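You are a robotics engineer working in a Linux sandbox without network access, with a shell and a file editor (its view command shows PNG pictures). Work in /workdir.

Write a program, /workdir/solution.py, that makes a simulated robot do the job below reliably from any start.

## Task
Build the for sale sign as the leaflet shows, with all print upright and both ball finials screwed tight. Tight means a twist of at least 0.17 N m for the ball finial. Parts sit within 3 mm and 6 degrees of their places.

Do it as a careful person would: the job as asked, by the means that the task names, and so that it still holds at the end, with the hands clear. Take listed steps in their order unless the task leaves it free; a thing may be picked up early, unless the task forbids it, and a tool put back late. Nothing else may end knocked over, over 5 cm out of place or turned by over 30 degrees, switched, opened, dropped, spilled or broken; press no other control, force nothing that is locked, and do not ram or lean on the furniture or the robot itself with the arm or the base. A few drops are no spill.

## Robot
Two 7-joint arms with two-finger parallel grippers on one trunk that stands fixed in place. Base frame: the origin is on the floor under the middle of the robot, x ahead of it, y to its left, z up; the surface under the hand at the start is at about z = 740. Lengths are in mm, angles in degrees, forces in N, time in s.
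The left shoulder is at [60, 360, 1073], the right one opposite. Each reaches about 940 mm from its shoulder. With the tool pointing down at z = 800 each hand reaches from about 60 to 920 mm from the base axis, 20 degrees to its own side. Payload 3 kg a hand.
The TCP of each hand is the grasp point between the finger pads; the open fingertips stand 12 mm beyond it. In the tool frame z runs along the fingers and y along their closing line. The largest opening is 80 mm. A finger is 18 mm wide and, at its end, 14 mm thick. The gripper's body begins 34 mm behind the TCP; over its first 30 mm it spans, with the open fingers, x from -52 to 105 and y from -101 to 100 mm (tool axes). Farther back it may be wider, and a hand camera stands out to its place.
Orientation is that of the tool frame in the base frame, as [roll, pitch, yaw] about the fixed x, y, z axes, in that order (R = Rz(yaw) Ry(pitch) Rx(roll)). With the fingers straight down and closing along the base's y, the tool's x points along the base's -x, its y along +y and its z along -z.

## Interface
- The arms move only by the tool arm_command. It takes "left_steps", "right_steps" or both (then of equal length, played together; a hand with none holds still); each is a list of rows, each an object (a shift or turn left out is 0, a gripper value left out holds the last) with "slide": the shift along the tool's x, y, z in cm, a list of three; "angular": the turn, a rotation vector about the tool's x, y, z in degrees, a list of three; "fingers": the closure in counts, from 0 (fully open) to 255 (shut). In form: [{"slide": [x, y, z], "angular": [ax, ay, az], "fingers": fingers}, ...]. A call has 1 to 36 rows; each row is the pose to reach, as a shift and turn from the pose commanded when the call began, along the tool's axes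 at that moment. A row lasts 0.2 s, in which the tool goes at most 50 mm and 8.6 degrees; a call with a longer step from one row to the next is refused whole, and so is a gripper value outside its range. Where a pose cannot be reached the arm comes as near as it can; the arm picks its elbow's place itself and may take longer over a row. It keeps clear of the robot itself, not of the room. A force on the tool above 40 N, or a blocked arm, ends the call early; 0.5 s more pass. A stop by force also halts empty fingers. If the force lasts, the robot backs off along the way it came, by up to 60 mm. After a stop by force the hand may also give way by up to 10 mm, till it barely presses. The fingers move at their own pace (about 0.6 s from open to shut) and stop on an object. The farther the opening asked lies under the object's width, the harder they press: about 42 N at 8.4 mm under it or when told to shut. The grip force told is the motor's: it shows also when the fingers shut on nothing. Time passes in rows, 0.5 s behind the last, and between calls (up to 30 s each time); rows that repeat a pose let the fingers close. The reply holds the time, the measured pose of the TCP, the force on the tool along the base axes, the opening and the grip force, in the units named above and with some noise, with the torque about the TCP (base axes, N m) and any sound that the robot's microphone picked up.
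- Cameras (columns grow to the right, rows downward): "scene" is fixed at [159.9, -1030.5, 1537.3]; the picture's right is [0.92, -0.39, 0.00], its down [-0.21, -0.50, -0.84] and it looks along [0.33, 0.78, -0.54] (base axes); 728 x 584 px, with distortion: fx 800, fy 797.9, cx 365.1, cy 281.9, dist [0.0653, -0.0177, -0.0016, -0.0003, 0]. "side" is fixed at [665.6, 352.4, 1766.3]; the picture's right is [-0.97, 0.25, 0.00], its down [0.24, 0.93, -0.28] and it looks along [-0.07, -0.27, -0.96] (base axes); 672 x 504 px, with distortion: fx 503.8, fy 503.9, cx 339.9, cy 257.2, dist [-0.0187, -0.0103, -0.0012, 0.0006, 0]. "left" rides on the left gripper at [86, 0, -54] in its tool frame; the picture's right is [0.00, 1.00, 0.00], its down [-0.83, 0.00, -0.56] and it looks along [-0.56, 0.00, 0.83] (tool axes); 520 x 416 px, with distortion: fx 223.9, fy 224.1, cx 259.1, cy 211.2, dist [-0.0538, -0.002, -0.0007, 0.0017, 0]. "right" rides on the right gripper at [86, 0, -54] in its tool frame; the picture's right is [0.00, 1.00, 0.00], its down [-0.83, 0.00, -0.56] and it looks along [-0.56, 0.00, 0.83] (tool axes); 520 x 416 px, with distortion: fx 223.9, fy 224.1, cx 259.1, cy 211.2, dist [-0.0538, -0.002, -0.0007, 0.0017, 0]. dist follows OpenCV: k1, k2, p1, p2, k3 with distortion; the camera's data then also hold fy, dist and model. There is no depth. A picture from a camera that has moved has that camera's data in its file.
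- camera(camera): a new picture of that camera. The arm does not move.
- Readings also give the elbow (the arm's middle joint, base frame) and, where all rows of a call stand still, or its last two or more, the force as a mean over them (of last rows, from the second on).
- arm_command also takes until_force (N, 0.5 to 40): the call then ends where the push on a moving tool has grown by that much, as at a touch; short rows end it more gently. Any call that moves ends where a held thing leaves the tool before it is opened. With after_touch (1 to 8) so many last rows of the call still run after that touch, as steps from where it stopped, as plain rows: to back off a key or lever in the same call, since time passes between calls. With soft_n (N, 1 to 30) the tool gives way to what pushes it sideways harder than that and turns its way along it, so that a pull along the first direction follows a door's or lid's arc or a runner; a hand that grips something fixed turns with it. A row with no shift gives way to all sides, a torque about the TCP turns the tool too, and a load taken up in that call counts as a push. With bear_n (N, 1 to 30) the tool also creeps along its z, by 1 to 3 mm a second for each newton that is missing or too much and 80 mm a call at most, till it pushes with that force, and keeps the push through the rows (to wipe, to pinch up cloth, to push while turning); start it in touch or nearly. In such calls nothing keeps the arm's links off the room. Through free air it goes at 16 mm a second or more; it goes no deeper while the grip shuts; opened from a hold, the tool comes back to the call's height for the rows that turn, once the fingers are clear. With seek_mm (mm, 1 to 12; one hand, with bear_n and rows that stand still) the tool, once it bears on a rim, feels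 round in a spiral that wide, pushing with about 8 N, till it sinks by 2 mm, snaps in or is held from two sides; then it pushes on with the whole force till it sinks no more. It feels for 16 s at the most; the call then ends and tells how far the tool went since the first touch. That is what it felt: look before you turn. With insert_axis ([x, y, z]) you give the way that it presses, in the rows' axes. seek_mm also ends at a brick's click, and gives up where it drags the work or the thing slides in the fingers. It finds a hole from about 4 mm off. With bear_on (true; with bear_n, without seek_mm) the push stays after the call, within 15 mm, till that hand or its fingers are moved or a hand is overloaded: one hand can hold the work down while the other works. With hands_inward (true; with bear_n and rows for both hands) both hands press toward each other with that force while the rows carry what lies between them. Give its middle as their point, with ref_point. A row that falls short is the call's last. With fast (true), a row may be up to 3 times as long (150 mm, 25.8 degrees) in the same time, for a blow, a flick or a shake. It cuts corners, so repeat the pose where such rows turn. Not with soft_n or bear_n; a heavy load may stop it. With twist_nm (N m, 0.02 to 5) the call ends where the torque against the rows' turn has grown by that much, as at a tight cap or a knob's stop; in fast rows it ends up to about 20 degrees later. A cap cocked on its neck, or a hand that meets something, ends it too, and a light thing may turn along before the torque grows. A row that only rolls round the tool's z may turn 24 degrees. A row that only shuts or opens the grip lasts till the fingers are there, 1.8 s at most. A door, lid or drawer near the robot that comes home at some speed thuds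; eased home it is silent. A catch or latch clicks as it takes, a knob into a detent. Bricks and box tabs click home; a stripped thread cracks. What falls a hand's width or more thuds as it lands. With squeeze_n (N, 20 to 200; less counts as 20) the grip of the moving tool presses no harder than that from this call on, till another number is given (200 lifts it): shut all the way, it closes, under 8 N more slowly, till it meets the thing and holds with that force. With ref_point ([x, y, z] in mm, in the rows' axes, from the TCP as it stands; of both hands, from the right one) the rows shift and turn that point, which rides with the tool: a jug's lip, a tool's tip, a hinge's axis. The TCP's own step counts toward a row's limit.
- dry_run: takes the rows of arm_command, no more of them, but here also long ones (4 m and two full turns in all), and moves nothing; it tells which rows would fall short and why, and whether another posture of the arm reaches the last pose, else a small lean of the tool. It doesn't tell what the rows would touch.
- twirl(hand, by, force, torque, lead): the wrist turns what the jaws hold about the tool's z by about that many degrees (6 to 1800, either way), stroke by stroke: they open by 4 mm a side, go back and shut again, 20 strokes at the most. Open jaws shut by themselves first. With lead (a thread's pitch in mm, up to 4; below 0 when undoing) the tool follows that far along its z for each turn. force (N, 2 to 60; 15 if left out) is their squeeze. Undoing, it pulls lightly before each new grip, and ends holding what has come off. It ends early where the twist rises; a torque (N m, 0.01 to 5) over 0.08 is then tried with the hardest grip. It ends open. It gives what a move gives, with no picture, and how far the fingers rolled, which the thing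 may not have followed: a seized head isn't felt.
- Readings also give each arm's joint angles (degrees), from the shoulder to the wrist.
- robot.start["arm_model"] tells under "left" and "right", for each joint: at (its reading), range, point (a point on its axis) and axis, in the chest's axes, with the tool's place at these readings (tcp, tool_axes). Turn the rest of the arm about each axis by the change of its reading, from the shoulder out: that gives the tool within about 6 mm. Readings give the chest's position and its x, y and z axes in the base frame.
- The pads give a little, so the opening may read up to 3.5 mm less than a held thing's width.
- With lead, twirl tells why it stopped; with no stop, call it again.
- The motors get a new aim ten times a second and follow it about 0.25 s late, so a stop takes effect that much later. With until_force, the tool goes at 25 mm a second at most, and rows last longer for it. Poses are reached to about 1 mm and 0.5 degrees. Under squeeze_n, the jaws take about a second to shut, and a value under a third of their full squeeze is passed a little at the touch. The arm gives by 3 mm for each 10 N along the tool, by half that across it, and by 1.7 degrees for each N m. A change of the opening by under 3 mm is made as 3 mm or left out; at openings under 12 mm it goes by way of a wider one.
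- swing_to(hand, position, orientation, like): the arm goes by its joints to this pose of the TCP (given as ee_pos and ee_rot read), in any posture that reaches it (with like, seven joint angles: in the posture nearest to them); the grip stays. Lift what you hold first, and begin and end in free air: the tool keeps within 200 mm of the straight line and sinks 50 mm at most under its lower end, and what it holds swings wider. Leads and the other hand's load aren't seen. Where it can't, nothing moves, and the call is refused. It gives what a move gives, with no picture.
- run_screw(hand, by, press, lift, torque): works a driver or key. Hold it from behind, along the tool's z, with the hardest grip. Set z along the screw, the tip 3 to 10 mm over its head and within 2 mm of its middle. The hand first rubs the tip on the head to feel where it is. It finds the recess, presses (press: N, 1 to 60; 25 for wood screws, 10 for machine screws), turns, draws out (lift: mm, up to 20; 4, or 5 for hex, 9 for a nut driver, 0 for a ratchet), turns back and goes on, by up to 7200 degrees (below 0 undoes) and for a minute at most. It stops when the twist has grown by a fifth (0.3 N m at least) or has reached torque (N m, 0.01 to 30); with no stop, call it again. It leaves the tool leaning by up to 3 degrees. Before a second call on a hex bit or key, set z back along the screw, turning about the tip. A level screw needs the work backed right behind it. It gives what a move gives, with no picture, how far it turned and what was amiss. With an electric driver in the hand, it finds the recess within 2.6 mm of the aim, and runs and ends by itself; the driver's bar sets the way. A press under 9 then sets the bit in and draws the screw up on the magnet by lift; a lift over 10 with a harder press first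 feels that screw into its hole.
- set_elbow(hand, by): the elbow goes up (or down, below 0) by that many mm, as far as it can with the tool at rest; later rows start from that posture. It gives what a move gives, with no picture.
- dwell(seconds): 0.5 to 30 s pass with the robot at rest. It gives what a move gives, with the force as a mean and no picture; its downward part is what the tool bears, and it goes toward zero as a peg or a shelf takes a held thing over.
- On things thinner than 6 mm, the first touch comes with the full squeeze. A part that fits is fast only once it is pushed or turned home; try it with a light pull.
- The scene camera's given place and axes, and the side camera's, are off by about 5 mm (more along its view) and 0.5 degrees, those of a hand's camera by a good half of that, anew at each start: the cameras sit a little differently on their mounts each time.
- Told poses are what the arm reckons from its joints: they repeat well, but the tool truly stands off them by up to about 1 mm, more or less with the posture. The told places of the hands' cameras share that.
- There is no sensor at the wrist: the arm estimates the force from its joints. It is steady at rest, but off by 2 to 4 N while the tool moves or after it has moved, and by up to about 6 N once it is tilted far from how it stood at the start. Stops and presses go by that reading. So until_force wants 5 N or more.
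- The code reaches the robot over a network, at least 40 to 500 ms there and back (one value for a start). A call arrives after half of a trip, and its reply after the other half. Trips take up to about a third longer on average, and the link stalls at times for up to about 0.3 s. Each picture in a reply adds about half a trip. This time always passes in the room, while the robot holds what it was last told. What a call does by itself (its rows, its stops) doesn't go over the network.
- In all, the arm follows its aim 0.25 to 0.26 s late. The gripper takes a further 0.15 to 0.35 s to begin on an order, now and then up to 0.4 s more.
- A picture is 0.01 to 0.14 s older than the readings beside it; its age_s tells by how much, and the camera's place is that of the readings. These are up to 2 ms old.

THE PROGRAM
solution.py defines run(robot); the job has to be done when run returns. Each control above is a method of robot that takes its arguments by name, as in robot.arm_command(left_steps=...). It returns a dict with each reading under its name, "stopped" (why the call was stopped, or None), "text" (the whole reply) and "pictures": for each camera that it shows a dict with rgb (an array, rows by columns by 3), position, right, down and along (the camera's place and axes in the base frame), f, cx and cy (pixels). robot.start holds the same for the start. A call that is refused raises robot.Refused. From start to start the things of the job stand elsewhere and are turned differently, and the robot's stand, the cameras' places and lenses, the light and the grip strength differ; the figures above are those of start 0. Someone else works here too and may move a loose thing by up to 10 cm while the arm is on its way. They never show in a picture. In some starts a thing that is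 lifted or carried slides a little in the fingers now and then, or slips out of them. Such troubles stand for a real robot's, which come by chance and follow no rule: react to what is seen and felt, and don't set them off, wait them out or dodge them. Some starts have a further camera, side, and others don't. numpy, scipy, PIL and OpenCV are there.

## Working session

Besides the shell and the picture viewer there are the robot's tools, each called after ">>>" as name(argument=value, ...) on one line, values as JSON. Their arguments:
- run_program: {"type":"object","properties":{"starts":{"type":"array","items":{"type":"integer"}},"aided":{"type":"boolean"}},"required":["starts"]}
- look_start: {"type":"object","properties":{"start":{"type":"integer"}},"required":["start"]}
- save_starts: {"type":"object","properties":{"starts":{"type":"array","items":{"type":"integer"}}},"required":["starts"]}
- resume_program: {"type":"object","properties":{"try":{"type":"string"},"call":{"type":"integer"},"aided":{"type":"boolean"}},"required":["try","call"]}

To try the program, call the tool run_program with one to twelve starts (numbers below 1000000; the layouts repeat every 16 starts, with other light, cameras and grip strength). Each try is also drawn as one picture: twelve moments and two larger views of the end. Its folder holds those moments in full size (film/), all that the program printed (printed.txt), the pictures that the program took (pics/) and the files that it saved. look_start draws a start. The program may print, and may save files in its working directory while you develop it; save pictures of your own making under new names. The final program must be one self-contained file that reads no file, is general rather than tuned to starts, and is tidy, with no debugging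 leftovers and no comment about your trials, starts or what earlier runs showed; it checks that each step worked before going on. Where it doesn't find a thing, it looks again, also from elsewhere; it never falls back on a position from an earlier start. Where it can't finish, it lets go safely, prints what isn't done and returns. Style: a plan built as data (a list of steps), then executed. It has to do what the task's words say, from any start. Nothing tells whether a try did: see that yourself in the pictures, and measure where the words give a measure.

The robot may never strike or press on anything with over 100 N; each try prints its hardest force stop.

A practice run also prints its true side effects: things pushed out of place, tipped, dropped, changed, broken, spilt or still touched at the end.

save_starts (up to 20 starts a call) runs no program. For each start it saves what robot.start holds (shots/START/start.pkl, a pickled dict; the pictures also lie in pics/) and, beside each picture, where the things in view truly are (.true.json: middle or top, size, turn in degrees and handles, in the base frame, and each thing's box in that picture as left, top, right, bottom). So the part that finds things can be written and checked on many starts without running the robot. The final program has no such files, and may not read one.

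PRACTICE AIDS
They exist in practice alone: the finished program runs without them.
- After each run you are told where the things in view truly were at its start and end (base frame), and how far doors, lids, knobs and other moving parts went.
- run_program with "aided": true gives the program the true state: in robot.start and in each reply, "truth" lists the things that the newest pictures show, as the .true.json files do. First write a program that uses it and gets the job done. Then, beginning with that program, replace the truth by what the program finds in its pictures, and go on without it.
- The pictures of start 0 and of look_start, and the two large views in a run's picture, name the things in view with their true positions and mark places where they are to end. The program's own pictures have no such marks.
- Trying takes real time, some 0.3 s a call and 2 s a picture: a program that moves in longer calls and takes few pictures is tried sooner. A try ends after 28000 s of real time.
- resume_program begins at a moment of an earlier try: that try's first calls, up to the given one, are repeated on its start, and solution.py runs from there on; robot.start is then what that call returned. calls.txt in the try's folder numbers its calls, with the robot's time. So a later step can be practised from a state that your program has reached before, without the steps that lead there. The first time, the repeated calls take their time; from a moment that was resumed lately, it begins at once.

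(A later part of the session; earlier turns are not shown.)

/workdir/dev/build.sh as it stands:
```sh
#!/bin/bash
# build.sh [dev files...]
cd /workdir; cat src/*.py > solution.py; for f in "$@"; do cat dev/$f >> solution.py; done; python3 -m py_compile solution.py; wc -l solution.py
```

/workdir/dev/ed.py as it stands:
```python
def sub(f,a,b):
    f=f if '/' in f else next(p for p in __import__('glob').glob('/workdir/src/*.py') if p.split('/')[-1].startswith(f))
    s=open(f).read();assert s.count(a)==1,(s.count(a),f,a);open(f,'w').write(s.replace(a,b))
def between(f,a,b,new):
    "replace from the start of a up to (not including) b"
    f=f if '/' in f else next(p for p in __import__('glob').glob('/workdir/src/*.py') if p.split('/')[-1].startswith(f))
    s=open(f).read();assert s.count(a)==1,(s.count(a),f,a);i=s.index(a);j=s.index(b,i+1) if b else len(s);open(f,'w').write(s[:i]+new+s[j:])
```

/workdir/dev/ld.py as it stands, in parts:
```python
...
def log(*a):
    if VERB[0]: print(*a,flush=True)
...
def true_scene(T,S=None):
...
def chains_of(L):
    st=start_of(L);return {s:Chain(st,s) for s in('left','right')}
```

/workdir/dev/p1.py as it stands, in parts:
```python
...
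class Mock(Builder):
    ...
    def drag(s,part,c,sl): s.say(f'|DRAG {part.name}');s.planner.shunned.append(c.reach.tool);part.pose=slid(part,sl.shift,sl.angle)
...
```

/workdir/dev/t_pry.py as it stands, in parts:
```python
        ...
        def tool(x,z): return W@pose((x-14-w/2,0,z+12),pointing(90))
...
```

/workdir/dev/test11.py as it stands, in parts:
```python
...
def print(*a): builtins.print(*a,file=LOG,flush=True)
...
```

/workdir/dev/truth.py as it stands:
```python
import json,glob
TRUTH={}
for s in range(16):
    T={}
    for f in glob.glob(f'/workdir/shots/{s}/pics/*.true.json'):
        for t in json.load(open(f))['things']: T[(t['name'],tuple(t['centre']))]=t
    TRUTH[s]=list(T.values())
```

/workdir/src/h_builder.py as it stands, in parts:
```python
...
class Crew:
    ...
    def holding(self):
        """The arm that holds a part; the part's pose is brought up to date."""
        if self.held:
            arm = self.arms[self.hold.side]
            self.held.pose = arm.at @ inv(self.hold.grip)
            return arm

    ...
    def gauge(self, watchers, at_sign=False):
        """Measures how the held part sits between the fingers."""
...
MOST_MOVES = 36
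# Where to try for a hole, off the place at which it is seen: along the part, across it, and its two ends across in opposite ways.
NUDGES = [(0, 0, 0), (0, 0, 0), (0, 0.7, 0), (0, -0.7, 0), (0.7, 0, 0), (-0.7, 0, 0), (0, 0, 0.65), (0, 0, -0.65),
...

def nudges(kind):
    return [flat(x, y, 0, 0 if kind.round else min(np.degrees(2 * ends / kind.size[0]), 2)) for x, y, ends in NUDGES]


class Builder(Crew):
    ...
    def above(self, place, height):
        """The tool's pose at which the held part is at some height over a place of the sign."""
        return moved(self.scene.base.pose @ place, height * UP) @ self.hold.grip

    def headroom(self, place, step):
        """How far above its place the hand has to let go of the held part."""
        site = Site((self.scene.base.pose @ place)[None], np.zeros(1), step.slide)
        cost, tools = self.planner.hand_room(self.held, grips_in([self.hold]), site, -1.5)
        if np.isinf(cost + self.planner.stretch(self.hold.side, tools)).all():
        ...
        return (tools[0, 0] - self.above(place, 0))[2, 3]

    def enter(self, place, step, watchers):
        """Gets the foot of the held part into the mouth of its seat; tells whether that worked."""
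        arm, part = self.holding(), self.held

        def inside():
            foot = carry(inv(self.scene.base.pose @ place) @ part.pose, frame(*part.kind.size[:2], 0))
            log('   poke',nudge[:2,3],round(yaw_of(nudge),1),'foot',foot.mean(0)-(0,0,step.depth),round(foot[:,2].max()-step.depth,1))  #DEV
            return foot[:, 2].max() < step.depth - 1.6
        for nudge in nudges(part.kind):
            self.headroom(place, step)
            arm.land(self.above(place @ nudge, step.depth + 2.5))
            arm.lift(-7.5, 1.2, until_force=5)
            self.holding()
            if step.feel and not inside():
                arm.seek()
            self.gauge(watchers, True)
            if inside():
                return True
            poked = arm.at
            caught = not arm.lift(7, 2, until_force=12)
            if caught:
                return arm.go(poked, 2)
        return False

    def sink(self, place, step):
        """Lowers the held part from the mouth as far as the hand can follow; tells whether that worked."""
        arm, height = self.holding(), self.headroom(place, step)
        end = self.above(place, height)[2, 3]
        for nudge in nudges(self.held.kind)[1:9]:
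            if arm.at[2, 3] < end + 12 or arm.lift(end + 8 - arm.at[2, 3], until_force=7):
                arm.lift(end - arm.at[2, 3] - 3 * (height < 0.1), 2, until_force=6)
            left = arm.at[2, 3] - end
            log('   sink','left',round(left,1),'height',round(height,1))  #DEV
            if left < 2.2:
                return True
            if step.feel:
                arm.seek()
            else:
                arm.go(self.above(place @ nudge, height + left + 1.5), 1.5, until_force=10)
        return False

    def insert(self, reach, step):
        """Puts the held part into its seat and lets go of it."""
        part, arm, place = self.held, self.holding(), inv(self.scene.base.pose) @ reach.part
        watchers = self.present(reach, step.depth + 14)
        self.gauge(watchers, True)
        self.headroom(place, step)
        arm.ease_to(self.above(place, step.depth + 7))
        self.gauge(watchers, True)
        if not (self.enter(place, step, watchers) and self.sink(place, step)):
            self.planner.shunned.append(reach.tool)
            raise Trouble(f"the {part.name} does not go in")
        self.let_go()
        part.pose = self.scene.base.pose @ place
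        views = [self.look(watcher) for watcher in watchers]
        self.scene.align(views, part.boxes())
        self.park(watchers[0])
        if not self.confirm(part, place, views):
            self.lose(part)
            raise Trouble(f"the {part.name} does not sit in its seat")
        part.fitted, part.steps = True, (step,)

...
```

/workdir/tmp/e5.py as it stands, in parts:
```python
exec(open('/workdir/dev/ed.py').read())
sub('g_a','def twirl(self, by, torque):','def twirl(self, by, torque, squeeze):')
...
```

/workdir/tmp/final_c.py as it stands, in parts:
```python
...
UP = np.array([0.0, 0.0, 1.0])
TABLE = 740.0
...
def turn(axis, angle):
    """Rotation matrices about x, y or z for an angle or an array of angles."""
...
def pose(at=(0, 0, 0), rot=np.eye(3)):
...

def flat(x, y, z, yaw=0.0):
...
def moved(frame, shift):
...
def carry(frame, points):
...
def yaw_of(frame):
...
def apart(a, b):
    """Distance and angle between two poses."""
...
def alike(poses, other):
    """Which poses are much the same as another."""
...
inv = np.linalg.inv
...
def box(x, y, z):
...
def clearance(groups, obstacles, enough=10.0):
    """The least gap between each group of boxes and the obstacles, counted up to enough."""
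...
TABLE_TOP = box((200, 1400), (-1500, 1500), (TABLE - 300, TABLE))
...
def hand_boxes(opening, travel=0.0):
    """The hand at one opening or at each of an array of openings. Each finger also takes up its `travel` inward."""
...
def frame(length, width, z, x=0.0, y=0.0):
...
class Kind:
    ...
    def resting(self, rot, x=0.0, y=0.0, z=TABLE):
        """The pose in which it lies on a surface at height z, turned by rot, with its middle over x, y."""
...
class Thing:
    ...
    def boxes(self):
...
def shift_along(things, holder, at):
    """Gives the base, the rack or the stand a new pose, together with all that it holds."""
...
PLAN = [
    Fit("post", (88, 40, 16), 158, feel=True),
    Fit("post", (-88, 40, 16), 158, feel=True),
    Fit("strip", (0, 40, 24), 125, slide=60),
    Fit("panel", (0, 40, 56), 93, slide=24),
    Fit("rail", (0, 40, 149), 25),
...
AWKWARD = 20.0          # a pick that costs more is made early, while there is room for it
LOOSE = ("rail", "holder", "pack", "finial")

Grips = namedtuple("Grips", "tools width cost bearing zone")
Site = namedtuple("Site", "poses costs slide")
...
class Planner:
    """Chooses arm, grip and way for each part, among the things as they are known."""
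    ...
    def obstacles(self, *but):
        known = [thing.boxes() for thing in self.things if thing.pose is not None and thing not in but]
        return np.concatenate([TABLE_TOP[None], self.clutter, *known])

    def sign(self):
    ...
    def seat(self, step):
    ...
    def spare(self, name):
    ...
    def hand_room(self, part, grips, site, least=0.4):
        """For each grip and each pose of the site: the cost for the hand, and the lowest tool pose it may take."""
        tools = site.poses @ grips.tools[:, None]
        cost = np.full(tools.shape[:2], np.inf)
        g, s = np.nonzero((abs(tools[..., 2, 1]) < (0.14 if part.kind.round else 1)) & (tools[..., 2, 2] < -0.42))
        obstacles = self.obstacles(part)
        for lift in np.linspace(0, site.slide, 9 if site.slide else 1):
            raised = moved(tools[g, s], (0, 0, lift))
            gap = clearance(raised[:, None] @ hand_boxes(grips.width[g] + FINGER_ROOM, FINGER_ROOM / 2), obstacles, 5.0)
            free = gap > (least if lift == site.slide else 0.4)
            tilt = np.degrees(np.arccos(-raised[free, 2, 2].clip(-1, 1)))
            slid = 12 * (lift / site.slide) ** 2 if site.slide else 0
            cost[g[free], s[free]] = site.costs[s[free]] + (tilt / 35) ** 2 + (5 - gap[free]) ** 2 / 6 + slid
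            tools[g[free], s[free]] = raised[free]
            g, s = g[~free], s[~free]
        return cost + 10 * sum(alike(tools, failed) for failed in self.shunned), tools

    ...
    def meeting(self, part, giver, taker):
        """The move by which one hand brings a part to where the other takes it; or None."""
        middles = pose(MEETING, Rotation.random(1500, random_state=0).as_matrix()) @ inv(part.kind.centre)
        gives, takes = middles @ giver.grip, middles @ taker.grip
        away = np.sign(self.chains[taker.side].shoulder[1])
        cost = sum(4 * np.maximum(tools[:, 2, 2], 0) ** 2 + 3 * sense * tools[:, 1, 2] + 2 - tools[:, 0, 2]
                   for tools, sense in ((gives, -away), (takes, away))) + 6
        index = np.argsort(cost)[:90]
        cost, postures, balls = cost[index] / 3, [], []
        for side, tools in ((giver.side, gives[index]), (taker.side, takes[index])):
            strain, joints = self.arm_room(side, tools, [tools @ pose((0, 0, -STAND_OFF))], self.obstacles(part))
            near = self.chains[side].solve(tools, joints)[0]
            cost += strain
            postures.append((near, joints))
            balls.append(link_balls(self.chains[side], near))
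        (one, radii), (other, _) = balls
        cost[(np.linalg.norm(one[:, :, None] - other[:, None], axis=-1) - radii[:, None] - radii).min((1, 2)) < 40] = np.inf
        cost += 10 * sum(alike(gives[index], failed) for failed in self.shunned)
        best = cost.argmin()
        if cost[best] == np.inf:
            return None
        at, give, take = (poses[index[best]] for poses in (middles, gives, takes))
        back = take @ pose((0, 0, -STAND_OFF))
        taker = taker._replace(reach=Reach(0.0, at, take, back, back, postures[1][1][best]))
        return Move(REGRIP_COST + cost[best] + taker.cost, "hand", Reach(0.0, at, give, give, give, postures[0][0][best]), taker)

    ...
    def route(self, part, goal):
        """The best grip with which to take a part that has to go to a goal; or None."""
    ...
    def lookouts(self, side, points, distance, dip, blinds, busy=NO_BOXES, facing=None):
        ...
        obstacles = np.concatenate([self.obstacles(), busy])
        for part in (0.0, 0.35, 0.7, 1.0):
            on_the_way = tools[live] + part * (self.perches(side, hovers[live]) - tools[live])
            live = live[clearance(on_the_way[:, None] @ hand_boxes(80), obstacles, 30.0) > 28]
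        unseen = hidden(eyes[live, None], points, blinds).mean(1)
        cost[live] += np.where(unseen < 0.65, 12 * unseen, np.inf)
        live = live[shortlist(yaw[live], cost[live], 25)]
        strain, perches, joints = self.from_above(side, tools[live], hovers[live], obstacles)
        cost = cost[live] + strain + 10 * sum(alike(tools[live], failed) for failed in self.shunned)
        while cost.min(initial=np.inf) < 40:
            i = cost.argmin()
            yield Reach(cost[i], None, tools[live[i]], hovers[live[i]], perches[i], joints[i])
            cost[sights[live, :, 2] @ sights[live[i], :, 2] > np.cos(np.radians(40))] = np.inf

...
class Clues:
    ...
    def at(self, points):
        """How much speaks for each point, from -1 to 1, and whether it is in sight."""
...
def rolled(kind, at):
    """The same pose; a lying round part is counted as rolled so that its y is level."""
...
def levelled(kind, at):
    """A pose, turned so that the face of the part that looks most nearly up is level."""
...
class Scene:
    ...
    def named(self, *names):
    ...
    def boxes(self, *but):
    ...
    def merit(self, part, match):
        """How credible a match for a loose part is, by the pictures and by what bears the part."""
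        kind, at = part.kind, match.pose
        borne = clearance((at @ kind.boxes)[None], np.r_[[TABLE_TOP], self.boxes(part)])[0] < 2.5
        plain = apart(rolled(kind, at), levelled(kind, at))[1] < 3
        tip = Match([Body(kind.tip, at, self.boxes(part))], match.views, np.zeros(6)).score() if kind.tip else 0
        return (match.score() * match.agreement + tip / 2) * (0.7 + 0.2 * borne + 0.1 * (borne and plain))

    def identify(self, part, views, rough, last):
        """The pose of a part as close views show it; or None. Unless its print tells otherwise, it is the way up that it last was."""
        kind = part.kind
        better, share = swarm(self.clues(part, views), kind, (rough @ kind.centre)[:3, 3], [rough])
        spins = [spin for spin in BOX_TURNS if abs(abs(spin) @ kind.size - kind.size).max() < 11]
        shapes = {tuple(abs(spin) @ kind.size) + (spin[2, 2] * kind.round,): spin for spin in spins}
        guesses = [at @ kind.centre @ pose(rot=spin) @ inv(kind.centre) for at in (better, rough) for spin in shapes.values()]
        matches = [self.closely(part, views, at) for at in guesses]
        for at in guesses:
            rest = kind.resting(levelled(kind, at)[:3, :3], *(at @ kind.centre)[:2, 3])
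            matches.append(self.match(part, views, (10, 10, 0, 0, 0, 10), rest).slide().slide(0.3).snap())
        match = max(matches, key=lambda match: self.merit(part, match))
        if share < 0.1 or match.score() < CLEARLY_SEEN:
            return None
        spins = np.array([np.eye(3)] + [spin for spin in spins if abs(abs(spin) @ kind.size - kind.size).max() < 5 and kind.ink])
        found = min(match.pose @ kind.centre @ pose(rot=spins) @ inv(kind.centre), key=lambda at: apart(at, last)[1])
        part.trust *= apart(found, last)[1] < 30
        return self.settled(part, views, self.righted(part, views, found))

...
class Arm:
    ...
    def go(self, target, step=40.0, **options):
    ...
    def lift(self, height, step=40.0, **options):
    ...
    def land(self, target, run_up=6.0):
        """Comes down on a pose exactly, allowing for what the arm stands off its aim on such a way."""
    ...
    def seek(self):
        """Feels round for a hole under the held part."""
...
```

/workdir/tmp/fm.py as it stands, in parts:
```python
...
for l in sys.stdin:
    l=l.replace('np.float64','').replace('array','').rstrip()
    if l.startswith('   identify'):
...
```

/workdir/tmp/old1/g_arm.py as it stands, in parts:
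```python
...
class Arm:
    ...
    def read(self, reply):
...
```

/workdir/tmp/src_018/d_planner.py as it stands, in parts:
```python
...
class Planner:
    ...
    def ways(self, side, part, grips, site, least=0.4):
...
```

```bash
cd /workdir; for f in runs/05[0-9]_*/log.txt runs/04[0-9]_*/log.txt; do grep -h "poke\|^TAKE\|^MOVE\|sink" $f | python3 -c "
import sys,re
cur=None;rows=[];sk=[]
def flush():
    global rows,sk
    if (len(rows)>2 or len(sk)>1) and cur not in('post','pen','pack') and not(cur=='finial' and len(rows)<5): print('$f'[5:-8],cur,' '.join(rows[:17]),'| sink',' '.join(sk))
    rows=[];sk=[]
for l in sys.stdin:
    if l.startswith('TAKE'): flush();cur=l.split()[1]
    elif l.startswith('MOVE'): flush()
    elif 'poke' in l:
        v=[float(x) for x in re.findall(r'-?\d+\.\d*',l)];rows.append(f'({v[0]:g},{v[1]:g},{v[2]:g}|{v[3]:g},{v[4]:g}):{v[-1]}')
    else: sk.append(l.split()[2])
flush()
"; done
```

```text
054_start160 teal (0,0,0|-2.4,-0.5):-1.2 (0,0,0|2.3,-0.1):-0.3 (0,0.7,0|0.3,0.3):-1.9 | sink -0.3
054_start160 green (0,0,0|-2.9,-0.2):-0.9 (0,0,0|3.2,-0.4):1.7 (0,0.7,0|-3.2,0.1):-5.8 | sink -1.1
054_start161 finial (0,0,0|-0.2,-0.3):0.2 (0,0,0|0.6,0.9):0.8 (0,0,0|-0.1,-0.1):0.2 (0,0,0|0.1,-1.4):0.7 (0,0.7,0|0.2,0.6):0.4 (0,0.7,0|-0.3,-1.4):0.7 (0,-0.7,0|-0.4,-0.2):0.9 (0,-0.7,0|-1.7,-1.5):0.7 (0.7,0,0|1.2,-0.1):1.7 (0.7,0,0|0.2,-1.2):0.8 (-0.7,0,0|-0.5,0.2):0.3 (-0.7,0,0|-0,1.3):0.2 (0,0,0|-0.4,-0.6):0.2 (0,0,0|0.6,1.3):0.9 (0,0,0|0.4,-0.5):0.3 (0,0,0|-0.3,-1.7):0.4 (0.6,0.7,0|0.6,0.2):0.5 | sink 
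054_start161 finial (0,0,0|-0.2,0):0.9 (0,0,0|2.5,-7.5):0.5 (0,0,0|-0.2,-0.4):-0.3 (0,0,0|5.7,-6.3):2.0 (0,0.7,0|0.5,0.9):1.4 (0,0.7,0|1.4,-3.4):1.8 (0,-0.7,0|0.3,-0.7):1.5 (0,-0.7,0|1.2,-2.9):2.1 (0.7,0,0|0.8,-0.1):1.9 (0.7,0,0|1.8,-2.9):1.1 (-0.7,0,0|-0.1,-0.2):1.1 (-0.7,0,0|-5.4,4.7):2.7 | sink 5.6 5.3 5.3 5.3 5.5 5.2 5.3 5.3
054_start163 green (0,0,0|-0.5,0.5):-2.0 | sink 9.9 -0.8
054_start164 orange (0,0,0|-0.5,-0.2):-1.1 (0,0,0|0.1,-1.1):-1.2 (0,0.7,0|1,0.5):-1.4 (0,-0.7,0|-0,-0.4):-3.5 | sink 0.5
054_start167 teal (0,0,0|-1,0.8):-0.4 (0,0,0|0,0.6):-1.9 | sink 9.1 -0.0
054_start168 green (0,0,0|1.3,0):0.1 (0,0,0|-0.1,-0.1):0.6 (0,0.7,0|1.3,0.1):0.3 (0,-0.7,0|-1,-0.7):0.8 (0.7,0,0|0.7,-0.2):0.2 (-0.7,0,0|0.5,0.4):0.3 (0,0,1.8|2,-0.2):1.1 (0,0,-1.8|-0.1,0):-0.9 (0.6,0.7,0|0.1,0.3):-0.1 (-0.6,-0.7,0|0.8,-0.9):-0.1 (0.6,-0.7,0|-1.7,-1.6):-0.0 (-0.6,0.7,0|-0.4,0.3):-0.6 (0,1.3,0|-0.2,0.7):-4.1 | sink 1.3
055_start181 orange (0,0,0|0.3,-0.6):-0.9 (0,0,0|0.3,-0.5):-1.7 | sink 10.3 10.9 12.4 11.1 11.0 11.0 12.6 0.5
055_start182 plate (0,0,0|-0.2,-0.1):-1.4 (0,0,0|0.1,-0.2):-1.7 | sink 6.0 5.6 4.8 6.1 5.4 5.5 -1.3
055_start182 teal (0,0,0|0.7,0.7):-1.0 (0,0,0|-0.7,0.2):-0.6 (0,0.7,0|-0.2,0.8):-0.5 (0,-0.7,0|-0.1,-0.7):-0.6 (0.7,0,0|1,0.8):-1.6 (-0.7,0,0|-0.9,0.8):-0.6 (0,0,1.8|-0.2,0.2):-0.7 (0,0,-1.8|-0.2,0.3):-0.8 (0.6,0.7,0|-0,1.4):-0.6 (-0.6,-0.7,0|-1.3,-0.8):-0.7 (0.6,-0.7,0|-0.4,-1):-0.9 (-0.6,0.7,0|-0.4,1):-0.8 (0,1.3,0|-0.1,1.4):-0.8 (0,-1.3,0|-0.5,-1.2):-0.8 (1.4,0,0|1.8,-0):-2.4 | sink 4.6 6.2 6.4 6.3 5.7 6.2 6.2 5.8
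055_start182 teal (0,0,0|-0.4,-0):-1.3 (0,0,0|-0.2,0.1):-1.2 (0,0.7,0|0.9,0.8):-1.6 (0,-0.7,0|-0.3,-0.6):-1.3 (0.7,0,0|1.5,0.2):-2.5 | sink 4.8 5.9 5.8 5.9 4.7 5.8 5.8 5.8
055_start186 green (0,0,0|-2,-0.3):-1.2 (0,0,0|1.4,-0.5):0.6 (0,0.7,0|0.8,0.3):-2.0 | sink 0.5
055_start188 green (0,0,0|0.7,0):-1.7 | sink 10.0 10.4 -0.4
055_start189 orange (0,0,0|0.2,0.4):-0.4 (0,0,0|-0.1,-0.4):-1.4 (0,0.7,0|-0.4,0.9):0.0 (0,-0.7,0|0,-0.4):-1.2 (0.7,0,0|0.4,-0.6):-1.4 (-0.7,0,0|-0.7,-0.3):-0.8 (0,0,1.8|-0.4,1):0.5 (0,0,-1.8|-0.2,-0.8):-0.7 (0.6,0.7,0|-0.2,1):0.5 (-0.6,-0.7,0|-0.5,-0.7):-4.7 | sink 0.7
055_start190 green (0,0,0|1.2,-0.2):-1.6 (0,0,0|0.7,0.1):-1.0 (0,0.7,0|-2.6,-0.3):-1.7 | sink 9.4 9.9 -0.6
047_start105 panel (0,0,0|-0.7,-0.7):1.3 (0,0,0|-2.1,-0.1):3.8 (0,0.7,0|-1.1,1):2.1 (0,-0.7,0|-0.7,-1.9):-4.7 | sink 0.8
047_start105 finial (0,0,0|-0.1,0.4):-1.5 (0,0,0|-0.3,0.6):-1.5 (0,0,0|-0,0.4):-1.4 (0,0,0|-0.4,0.5):-1.0 (0,0.7,0|0.1,0.7):-1.5 (0,0.7,0|-0.2,-0.2):-3.4 | sink -0.2
047_start105 orange (0,0,0|-0.1,0.1):-0.7 (0,0,0|-0,-0.4):-0.5 (0,0.7,0|-0,0.3):-0.6 (0,-0.7,0|0.3,-0.7):-0.6 (0.7,0,0|1.1,0.5):-2.1 | sink 9.7 8.6 8.8 9.0 9.7 -1.7
047_start105 green (0,0,0|0.8,0.3):-0.8 (0,0,0|0.3,0.3):-0.2 (0,0.7,0|-0.8,0.6):0.6 (0,-0.7,0|-0.9,-0.5):-0.4 (0.7,0,0|1.5,-0.4):-4.2 | sink 1.2
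048_start106 green (0,0,0|-2.9,0.2):-1.0 (0,0,0|-2.8,0.9):-3.8 | sink 7.5 9.8 9.7 10.5 9.7 9.6 10.5 9.8
048_start106 green (0,0,0|0.1,-0.5):-1.6 | sink 10.0 9.9 -0.3
048_start110 green (0,0,0|-2.1,-0.1):-1.6 (0,0,0|1.4,0.1):-0.3 (0,0.7,0|0.8,0.4):-4.6 | sink 0.5
048_start114 panel (0,0,0|-0.4,-0.4):2.0 (0,0,0|-2,0.4):3.0 (0,0.7,0|-0.9,1.4):1.2 (0,-0.7,0|0.3,-1.1):0.1 (0.7,0,0|0.5,0.2):0.6 (-0.7,0,0|-1.4,0.8):1.6 (0,0,0.5|0.7,0.7):0.5 (0,0,-0.5|-0.1,0.3):0.8 (0.6,0.7,0|0.1,0.2):1.6 (-0.6,-0.7,0|-1.1,0.5):1.7 (0.6,-0.7,0|1.1,-1.4):0.2 (-0.6,0.7,0|-1.4,1.5):3.2 (0,1.3,0|-0.7,2.3):2.5 (0,-1.3,0|2.5,-3):0.2 (1.4,0,0|2.5,-0.2):0.6 (-1.4,0,0|-1.7,0.7):1.7 | sink 
048_start114 green (0,0,0|2.2,-0.2):0.7 (0,0,0|-2.2,0.9):-1.0 (0,0.7,0|0,-0):-1.0 (0,-0.7,0|0.1,-1):-0.2 (0.7,0,0|0.2,0.3):-5.8 | sink -0.5
048_start118 orange (0,0,0|-0.3,0.1):-0.6 (0,0,0|-0.2,-0.3):-0.5 (0,0.7,0|0,0.3):-7.8 | sink -1.9
048_start123 plate (0,0,0|-0.1,-0.4):-0.9 (0,0,0|-0.6,-0.8):-1.3 (0,0.7,0|0.1,0.2):-1.0 (0,-0.7,0|0.1,-1.4):-0.7 (0.7,0,0|-0.2,-0.7):-1.3 (-0.7,0,0|-0.5,0.4):-6.0 | sink -1.2
049_start128 plate (0,0,0|0,-0.2):-1.8 | sink 5.5 -1.2
049_start128 green (0,0,0|0.7,-0.3):0.3 (0,0,0|-0.6,-0.1):-0.6 (0,0.7,0|-0,0.9):-5.5 | sink -0.0
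049_start129 finial (0,0,0|0.1,-0.3):-0.8 (0,0,0|-0.1,-1.3):-0.8 (0,0,0|-0.4,-0.4):-0.7 (0,0,0|-0,-1.2):-0.6 (0,0.7,0|-0.1,-0.2):-0.9 (0,0.7,0|-0.1,-0.9):-0.8 (0,-0.7,0|0.1,-0.5):-0.7 (0,-0.7,0|0.3,-0.2):-0.5 (0.7,0,0|0.4,-0):-0.6 (0.7,0,0|-0.1,-0.8):-0.7 (-0.7,0,0|-0.4,0):-0.6 (-0.7,0,0|-0.2,-0.7):-0.8 (0,0,0|-0,-0.3):-1.0 (0,0,0|-0.3,-0.6):-0.7 (0,0,0|0.1,0):0.0 (0,0,0|-0.5,-0.5):-0.5 (0.6,0.7,0|0.5,0.1):0.0 | sink 
049_start129 finial (0,0,0|-0.4,0.1):-1.3 (0,0,0|-0.9,-0.4):-0.1 (0,0,0|-0.4,0.3):-0.4 (0,0,0|-0.3,-0.4):-0.5 (0,0.7,0|-0.1,0.1):-0.5 (0,0.7,0|0,-0.3):-0.4 (0,-0.7,0|0.2,-0.2):-0.6 (0,-0.7,0|-0.2,-0.4):-0.4 (0.7,0,0|0.4,-0.1):-0.5 (0.7,0,0|0.3,0):-0.5 (-0.7,0,0|-0.8,-0.3):-0.6 (-0.7,0,0|-0.7,0.2):-0.1 (0,0,0|-0.1,0.2):-0.3 (0,0,0|0.2,0.1):-0.2 (0,0,0|-0.4,-0.7):-0.4 (0,0,0|0.2,0):-0.6 (0.6,0.7,0|0.6,0.2):-0.5 | sink 
049_start129 finial (0,0,0|-0,-0.4):-0.6 (0,0,0|-0.4,-0.8):-0.6 (0,0,0|-0.2,-0.3):-0.6 (0,0,0|-0.6,-0.6):-0.0 (0,0.7,0|-0.4,0.3):-0.2 (0,0.7,0|-1,-0.4):-0.6 (0,-0.7,0|-0.7,-0.3):-0.4 (0,-0.7,0|-0.2,-0.4):-0.1 (0.7,0,0|-0,-0.4):-0.4 (0.7,0,0|-0.6,-0.6):0.2 (-0.7,0,0|-0.7,-0.2):0.1 (-0.7,0,0|-0.4,0.2):0.3 (0,0,0|-0.2,-0.3):0.1 (0,0,0|-0.4,-0.5):-0.2 (0,0,0|-0.2,-0.2):-0.3 (0,0,0|-0.2,-0.6):-0.3 (0.6,0.7,0|0.4,0.1):-0.3 | sink 3.1 2.9 2.9 2.8 3.0 2.8 2.8 2.9
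049_start129 finial (0,0,0|-0.2,-0):-1.6 (0,0,0|-0.1,-0.1):-0.6 (0,0,0|-0.4,-0.1):-0.8 (0,0,0|-0.5,-0.3):-0.4 (0,0.7,0|-0.4,-0.1):0.1 (0,0.7,0|-0.6,-0.2):0.1 (0,-0.7,0|-0,-0.1):0.1 (0,-0.7,0|-0.4,0.5):-0.1 (0.7,0,0|-0.3,0.6):-0.6 (0.7,0,0|0,-0.3):-0.1 (-0.7,0,0|-0.2,0.1):-0.2 (-0.7,0,0|-1,-0.1):0.2 (0,0,0|-0.6,0.4):-0.1 (0,0,0|-0.9,0.2):0.2 (0,0,0|-0.4,0.5):0.3 (0,0,0|-0.5,0.1):-2.8 | sink 0.3
049_start129 green (0,0,0|-0.3,0.2):-1.7 | sink 10.2 10.2 -0.3
049_start131 orange (0,0,0|-0.3,0):-0.8 (0,0,0|0.3,-0.5):-1.2 (0,0.7,0|0,0.5):-3.9 | sink 0.8
049_start133 orange (0,0,0|0.2,-1.8):1.0 (0,0,0|0.4,-0.2):-1.2 (0,0.7,0|0.1,-0.4):-2.1 | sink 9.8 9.7 11.1 9.7 9.9 9.7 10.6 9.5
049_start143 strip (0,0,0|0.7,0.1):-0.0 (0,0,0|0.7,-0.1):-0.1 (0,0.7,0|1.2,0.6):-0.3 (0,-0.7,0|1,-0.5):0.5 (0.7,0,0|1.5,-0.1):0.4 (-0.7,0,0|-0,-0.6):0.2 (0,0,0.5|0.9,0.5):1.5 (0,0,-0.5|0.6,-0.6):0.2 (0.6,0.7,0|1,0.5):-0.4 (-0.6,-0.7,0|0.8,-0.7):0.6 (0.6,-0.7,0|2,-0.8):0.9 (-0.6,0.7,0|-0.3,-0.3):-4.7 | sink -0.3
```

```bash
cd /workdir; cp -r src tmp/src_c; python3 - <<'E'
exec(open('dev/ed.py').read())
between('h_b','# Where to try for a hole','\n\ndef nudges','''BEVEL = 1.6             # how deep a foot can sink into the mouth of a seat without being in
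# Where to try for a hole, off the place at which it is seen: along the part, across it, and its two ends across in opposite ways.
NUDGES = [(0, 0, 0), (0, 0.7, 0), (0, -0.7, 0), (0.7, 0, 0), (-0.7, 0, 0), (0, 0, 0.65), (0, 0, -0.65),
          (0, 1.3, 0), (0, -1.3, 0), (1.4, 0, 0), (-1.4, 0, 0), (0.6, 0.7, 0), (-0.6, -0.7, 0), (0.6, -0.7, 0), (-0.6, 0.7, 0),
          (0, 2, 0), (0, -2, 0), (2.2, 0, 0), (-2.2, 0, 0)]
''')
between('h_b','    def enter(self','    def insert(self','''    def enter(self, place, step, watchers):
        """Gets the foot of the held part into the mouth of its seat; returns the spot at which it went in, or None.

        A nudge after which the foot sinks deeper into the bevel is kept, and given again.
        """
        arm, part = self.holding(), self.held
        best, deepest, untried = place, -np.inf, nudges(part.kind)

        def depth():
            foot = carry(inv(self.scene.base.pose @ place) @ part.pose, frame(*part.kind.size[:2], 0))
            return step.depth - foot[:, 2].max()
        while untried:
            spot = best @ untried[0]
            self.headroom(place, step)
            arm.land(self.above(spot, step.depth + 2.5))
            arm.lift(-7.5, 1.2, until_force=5)
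            self.holding()
            if step.feel and depth() < BEVEL:
                arm.seek()
            self.gauge(watchers, True)
            log('   poke',(inv(place)@spot)[:2,3],round(yaw_of(inv(place)@spot),1),'foot',(inv(self.scene.base.pose@place)@part.pose)[:3,3]-(0,0,step.depth),round(-depth(),1))  #DEV
            if depth() > BEVEL:
                return spot
            if depth() > deepest + 0.35:
                best, deepest = spot, depth()
            else:
                del untried[0]
            poked = arm.at
            caught = not arm.lift(7, 2, until_force=12)
            if caught:
                return spot if arm.go(poked, 2) else None
        return None

    def sink(self, place, spot, step):
        """Lowers the held part from the spot at which it went in, as far as the hand can follow; tells whether that worked."""
        arm, height = self.holding(), self.headroom(place, step)
        end = self.above(place, height)[2, 3]
        for nudge in nudges(self.held.kind)[:8 if step.feel else 12]:
            if arm.at[2, 3] < end + 12 or arm.lift(end + 8 - arm.at[2, 3], until_force=7):
                arm.lift(end - arm.at[2, 3] - 3 * (height < 0.1), 2, until_force=6)
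            left = arm.at[2, 3] - end
            log('   sink','left',round(left,1),'height',round(height,1))  #DEV
            if left < 2.2:
                return True
            if step.feel:
                arm.seek()
            else:
                arm.go(self.above(spot @ nudge, height + left + 1.5), 1.5, until_force=10)
        return False

''')
sub('h_b','''        if not (self.enter(place, step, watchers) and self.sink(place, step)):
''','''        spot = self.enter(place, step, watchers)
        if spot is None or not self.sink(place, spot, step):
''')
sub('d_p','''        known = [thing.boxes() for thing in self.things if thing.pose is not None and thing not in but]
        return np.concatenate([TABLE_TOP[None], self.clutter, *known])
''','''        known = [thing for thing in self.things if thing.pose is not None and thing not in but]
        roofed = [thing.pose @ UNDER_RAIL[None] for thing in known if thing.name == "rail" and thing.fitted]
        return np.concatenate([TABLE_TOP[None], self.clutter, *(thing.boxes() for thing in known), *roofed])

    def distaste(self, tools):
        """The cost of tool poses at which something has failed; three failures rule a pose out."""
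        failures = sum(alike(tools, failed) for failed in self.shunned)
        return np.where(failures < 3, 10.0 * failures, np.inf)
''')
sub('d_p','''LOOSE = ("rail", "holder", "pack", "finial")
''','''LOOSE = ("rail", "holder", "pack", "finial")
UNDER_RAIL = box((-106, 106), (-13, 13), (-125, 0))     # where a hand that comes straight down cannot get
''')
sub('d_p','return cost + 10 * sum(alike(tools, failed) for failed in self.shunned), tools','return cost + self.distaste(tools), tools')
sub('d_p','cost += 10 * sum(alike(gives[index], failed) for failed in self.shunned)','cost += self.distaste(gives[index])')
sub('d_p','cost = cost[live] + strain + 10 * sum(alike(tools[live], failed) for failed in self.shunned)','cost = cost[live] + strain + self.distaste(tools[live])')
sub('f_s','''        borne = clearance((at @ kind.boxes)[None], np.r_[[TABLE_TOP], self.boxes(part)])[0] < 2.5
        plain = apart(rolled(kind, at), levelled(kind, at))[1] < 3
''','''        grounded, propped = (clearance((at @ kind.boxes)[None], boxes)[0] < 2.5 for boxes in (TABLE_TOP[None], self.boxes(part)))
        angle = apart(rolled(kind, at), levelled(kind, at))[1]
        borne = propped or grounded and angle < 10
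''')
sub('f_s','(0.7 + 0.2 * borne + 0.1 * (borne and plain))','(0.7 + 0.2 * borne + 0.1 * (borne and angle < 3))')
sub('f_s','(spin[2, 2] * kind.round,)','(spin[2, 2] * (kind.round or bool(kind.marks)),)')
E
cat > tmp/r221.py <<'E'
exec(open('/workdir/dev/ld.py').read())
S=true_scene(TRUTH[13]);P=Planner(chains_of(13),S.things)
shift_along(S.things,S.base,flat(751,-113.5,TABLE,91.3))
for step in PLAN[:10]:
    if isinstance(step,Screw): p.pose,p.steps=S.base.pose@pose(step.seat),p.steps+(step,);continue
    p=P.spare(step.part)[0];p.pose,p.fitted,p.steps,p.holder=S.base.pose@pose(step.seat),True,(step,),None
t=S.named('orange tile')[0];seat=P.seat(PLAN[10])
def tilt(T): return int(np.degrees(np.arccos(np.clip(-T[2,2],-1,1))))
for U in (box((-1,1),(-1,1),(0,1)),UNDER_RAIL):
    UNDER_RAIL=U;keep=t.pose,t.holder
    c=P.route(t,seat);print('rack',c and (c.cost,c.side,c.width,tilt(c.reach.tool)))
    for yaw in(35,125,215,305):
        t.holder=None;t.pose=t.kind.resting(turn('z',yaw)@turn('x',90),738,15,764)
        c=P.route(t,seat);print(yaw,c and (round(c.cost),c.side,c.width,c.reach.tool[:3,3],c.reach.tool[:3,0],tilt(c.reach.tool),[round(clearance((moved(c.reach.tool,h*UP)@hand_boxes(47))[None],S.boxes(t))[0],1) for h in range(0,130,20)]))
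    t.pose,t.holder=keep
E
(python3 tmp/r221.py 2>&1 | sed 's/np.float64//g') & python3 tmp/r216b.py 2>&1 | sed 's/np.float64//g' | grep -v "follow\|traces"; wait
```

```text
rack ((6.882292317931061), 'right', (42.0), 7)
35 None
125 (98, 'left', (42.0), array([758.5,  29.3, 776.6]), array([0.8, 0.6, 0. ]), 0, [(0.6), (1.9), (-2.3), (-2.3), (-2.3), (1.9), (1.9)])
215 None
305 (46, 'left', (42.0), array([758.5,  29.3, 776.6]), array([ 0.8,  0.6, -0. ]), 0, [(0.6), (1.9), (-2.3), (-2.3), (-2.3), (1.9), (1.9)])
rack ((6.882292317931061), 'right', (42.0), 7)
35 None
125 None
215 None
305 None
[6, 8, 10, 12, 14, 16, 20, 22, 24, 26, 28, 30, 33, 37, 41, 46, 50, 54]
True []
7
rough [557.7  -0.7 758.9] [ 0.2  0.  -1. ]
   identify rail 0.98 [((0.8), (0.78)), ((0.86), (0.57)), ((0.8), (0.78)), ((0.86), (0.56)), ((0.78), (0.63)), ((0.68), (0.64)), ((0.78), (0.63)), ((0.68), (0.64))]
   print rail 31 41
(304, 308, 312) [557.9  -0.9 740. ] [-0. -0.  1.] 0.04136288120465518 ((0.9988773121923671), 'left') 0.1670866728131054
rough [558.9  -0.8 743.3] [0.3 0.  1. ]
   identify rail 0.94 [((0.65), (0.4)), ((0.81), (0.74)), ((0.65), (0.4)), ((0.58), (0.25)), ((0.7), (0.67)), ((0.8), (0.69)), ((0.7), (0.67)), ((0.8), (0.69))]
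   print rail 35 45
(345, 349, 353) [557.7  -0.9 740. ] [-0.  0.  1.] 0.04485656057885882 ((0.9982016259996681), 'left') 0.16698725596406447
rough [560.3  -0.3 745.8] [-0.2 -0.   1. ]
   identify rail 0.98 [((0.79), (0.75)), ((0.86), (0.46)), ((0.85), (0.46)), ((0.79), (0.75)), ((0.78), (0.6)), ((0.69), (0.64)), ((0.69), (0.64)), ((0.78), (0.61))]
   print rail 31 41
(386, 390, 394) [557.7  -1.2 740. ] [-0. -0.  1.] 0.04075185950262599 ((0.9978702068287538), 'left') 0.16671136530076175
rough [560.1  -0.6 745.8] [-0.2 -0.   1. ]
   identify rail 0.97 [((0.86), (0.57)), ((0.8), (0.74)), ((0.86), (0.56)), ((0.8), (0.74)), ((0.68), (0.62)), ((0.78), (0.64)), ((0.68), (0.62)), ((0.78), (0.65))]
   print rail 30 40
(427, 431, 435) [557.8  -0.9 740. ] [0. 0. 1.] 0.040125818773986396 ((0.9981609533401239), 'left') 0.16696305570250022
rough [560.3  -0.7 746. ] [-0.2 -0.   1. ]
   identify rail 0.97 [((0.79), (0.75)), ((0.87), (0.51)), ((0.86), (0.47)), ((0.8), (0.74)), ((0.78), (0.63)), ((0.68), (0.63)), ((0.68), (0.63)), ((0.78), (0.63))]
   print rail 32 42
(468, 472, 476) [557.8  -1.1 740. ] [-0. -0.  1.] 0.04157475157736824 ((0.998470498067417), 'left') 0.1667974533086385
```

```bash
cd /workdir; cat >> tmp/r221.py <<'E'
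t.holder=None
for xy in((738,15),(778,-40),(750,-100)):
    t.pose=t.kind.resting(turn('z',305)@turn('x',90),*xy,764);t0=time.time()
    c=P.route(t,seat);d=None if c else P.drag(t);print(xy,c and round(c.cost),d and (round(d[0].cost),d[0].side,tilt(d[0].reach.tool),d[1]),time.time()-t0)
E
ls -t tmp/*.txt | head -5; (python3 tmp/r221.py 2>&1 | sed 's/np.float64//g' | tail -3; timeout 480 python3 dev/p1.py 0 1 2 3 4 5 6 7 > tmp/p1_d0.txt 2>&1) & timeout 540 python3 dev/p1.py 13 15 14 12 11 10 9 8 > tmp/p1_d1.txt 2>&1; wait; cat tmp/p1_d0.txt tmp/p1_d1.txt | sed 's/|post.*|plate/|plate/'
```

```text
tmp/a.txt
tmp/b.txt
tmp/o1.txt
tmp/o3.txt
tmp/o2.txt
(738, 15) None (3, 'left', 20, Slide(cost=(-56.74373727844583), shift=array([-165. ,  285.8,  -24. ]), angle=0.0)) 7.043839931488037
(778, -40) None (15, 'left', 40, Slide(cost=(-55.70577762872083), shift=array([-165. ,  285.8,  -24. ]), angle=0.0)) 6.89083194732666
(750, -100) None None 4.716352462768555
0 site[17s] |holde r3 table0/8 |plate l0 seat0t0/7 |orang l3 seat0t0/11 |teal  l8 seat4t52/7 |green l1 seat0t15/14 |holde r7 seat3t45/6 |pack r14 seat4t45/5 |pen r0 seat0t0/9 61 307 MB
1 site[46s] |holde r0 table0/7 |HAUL [-90. -60.] 0 True |finia r11 table0/12 |plate l1 seat0t15/5 |orang l3 seat0t0/10 |teal  l8 seat3t52/7 |green l0 seat0t15/12 |holde r7 seat3t45/6 |pack r8 seat4t52/4 |pen r0 seat0t7/10 99 307 MB
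2 site[14s] |plate l0 seat0t0/6 |orang l3 seat0t0/10 |teal  l7 seat3t52/7 |green l1 seat0t15/10 |holde r7 seat3t45/6 |pack l43 table0/7 |pack r8 seat4t52/6 |pen r0 seat0t7/7 63 307 MB
3 site[16s] |plate l0 seat0t0/7 |orang l3 seat0t7/10 |teal  l36[7s] hand8/6 seat4t60/5 |green r1 seat0t22/8 |holde r7 seat3t45/5 |pack r8 seat3t52/5 |pen r0 seat0t0/7 59 307 MB
4 site[38s] |HAUL [-30.   0.] 15 True |plate l0 seat0t0/5 |orang l3 seat0t0/11 |teal  l7 seat3t52/11 |green l0 seat0t15/9 |holde r13 seat6t52/4 |pack r10 seat5t45/4 |pen r0 seat0t0/8 71 312 MB
5 site[51s] |HAUL [-90.   0.] 15 True |plate l0 seat0t0/5 |orang r3 seat0t14/15 |teal  l37 hand8/6 seat4t60/12 |green r6 seat4t15/11 |holde r32 table0/8 |holde l7 seat3t45/8 |pack r33 table0/10 |pack l8 seat3t52/5 |pen r1 seat0t15/5 91 312 MB
13 site[54s] |rail l1 table0/4 |HAUL [-30.   0.] 0 True |plate r0 seat0t0/7 |orang r6 seat1t7/11 |teal  l38 hand10/6 seat4t52/10 |green r1 seat1t22/18 |holde l32 table0/5 |holde l7 seat3t45/8 |pack l9 seat3t52/7 |pen r1 seat1t15/3 110 297 MB
15 site[12s] |plate l1 seat0t15/6 |orang l3 seat0t0/11 |teal  l7 seat3t52/7 |green l0 seat0t15/10 |holde r7 seat3t45/6 |pack l33 table0/9 |pack r8 seat3t52/4 |pen r0 seat0t0/9 43 299 MB
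14 site[13s] |finia r11 table1/13 |plate r1 seat0t15/6 |orang l3 seat0t7/12 |teal  l7 seat3t52/7 |green l1 seat0t7/11 |holde r7 seat3t45/7 |pack r8 seat3t52/5 |pen r0 seat0t0/10 60 299 MB
12 site[41s] |HAUL [-30. -60.] 30 True |plate l0 seat0t0/6 |orang r3 seat0t0/9 |teal  l8 seat4t52/8 |green l1 seat0t15/11 |holde r33 table0/6 |holde l6 seat3t45/14 |pack r10 seat5t45/4 |pen r0 seat0t0/6 81 304 MB
11 site[13s] |pack r0 table0/11 |plate r0 seat0t0/6 |orang l3 seat0t7/11 |teal  l8 seat3t52/7 |green r0 seat0t15/10 |holde r7 seat3t45/6 |pack r8 seat4t52/5 |pen r0 seat0t0/8 43 306 MB
10 site[60s] |HAUL [-60.  30.] -30 True |FETCH finial |finia r13 table0/11 |plate l0 seat0t7/6 |orang l3 seat0t0/12 |teal  l7 seat3t52/7 |green l0 seat0t15/15 |holde l12 seat4t45/9 |pack r34 table0/9 |pack l9 seat4t45/13 |pen r0 seat0t7/9 119 314 MB
9 site[12s] |plate r0 seat0t0/8 |orang l3 seat0t0/10 |teal  l8 seat3t52/7 |green r0 seat0t15/11 |holde r8 seat3t45/6 |pack r8 seat4t52/6 |pen r0 seat0t7/9 54 314 MB
```

```bash
cd /workdir; (timeout 300 python3 dev/p1.py 6 8 | sed 's/|post.*|plate/|plate/') & timeout 300 python3 dev/p1.py 7 | sed 's/|post.*|plate/|plate/'; wait; dev/build.sh hook.py
```

```text
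7 site[14s] |plate l0 seat0t7/5 |orang l4 seat0t0/10 |teal  l8 seat3t52/7 |green l1 seat0t15/11 |holde r32 table0/7 |holde r7 seat3t45/6 |pack r11 seat4t45/6 |pen r0 seat0t7/10 46 300 MB
6 site[74s] |HAUL [-60.   0.] 0 True |plate l0 seat0t0/6 |orang l5 seat3t7/11 |teal  l38[8s] hand10/6 seat6t60/13 |green r0 seat0t15/17 |holde l8 seat2t37/6 |pack r34 table0/9 |pack l9 seat4t45/5 |pen r32 hand4/2 seat3t60/6 153 296 MB
8 site[13s] |plate l0 seat0t0/7 |orang l3 seat0t14/11 |teal  l7 seat3t52/6 |green l1 seat0t15/14 |holde r7 seat3t45/5 |pack r16 seat2t45/5 |pen r0 seat0t0/9 39 296 MB
2876 solution.py
```

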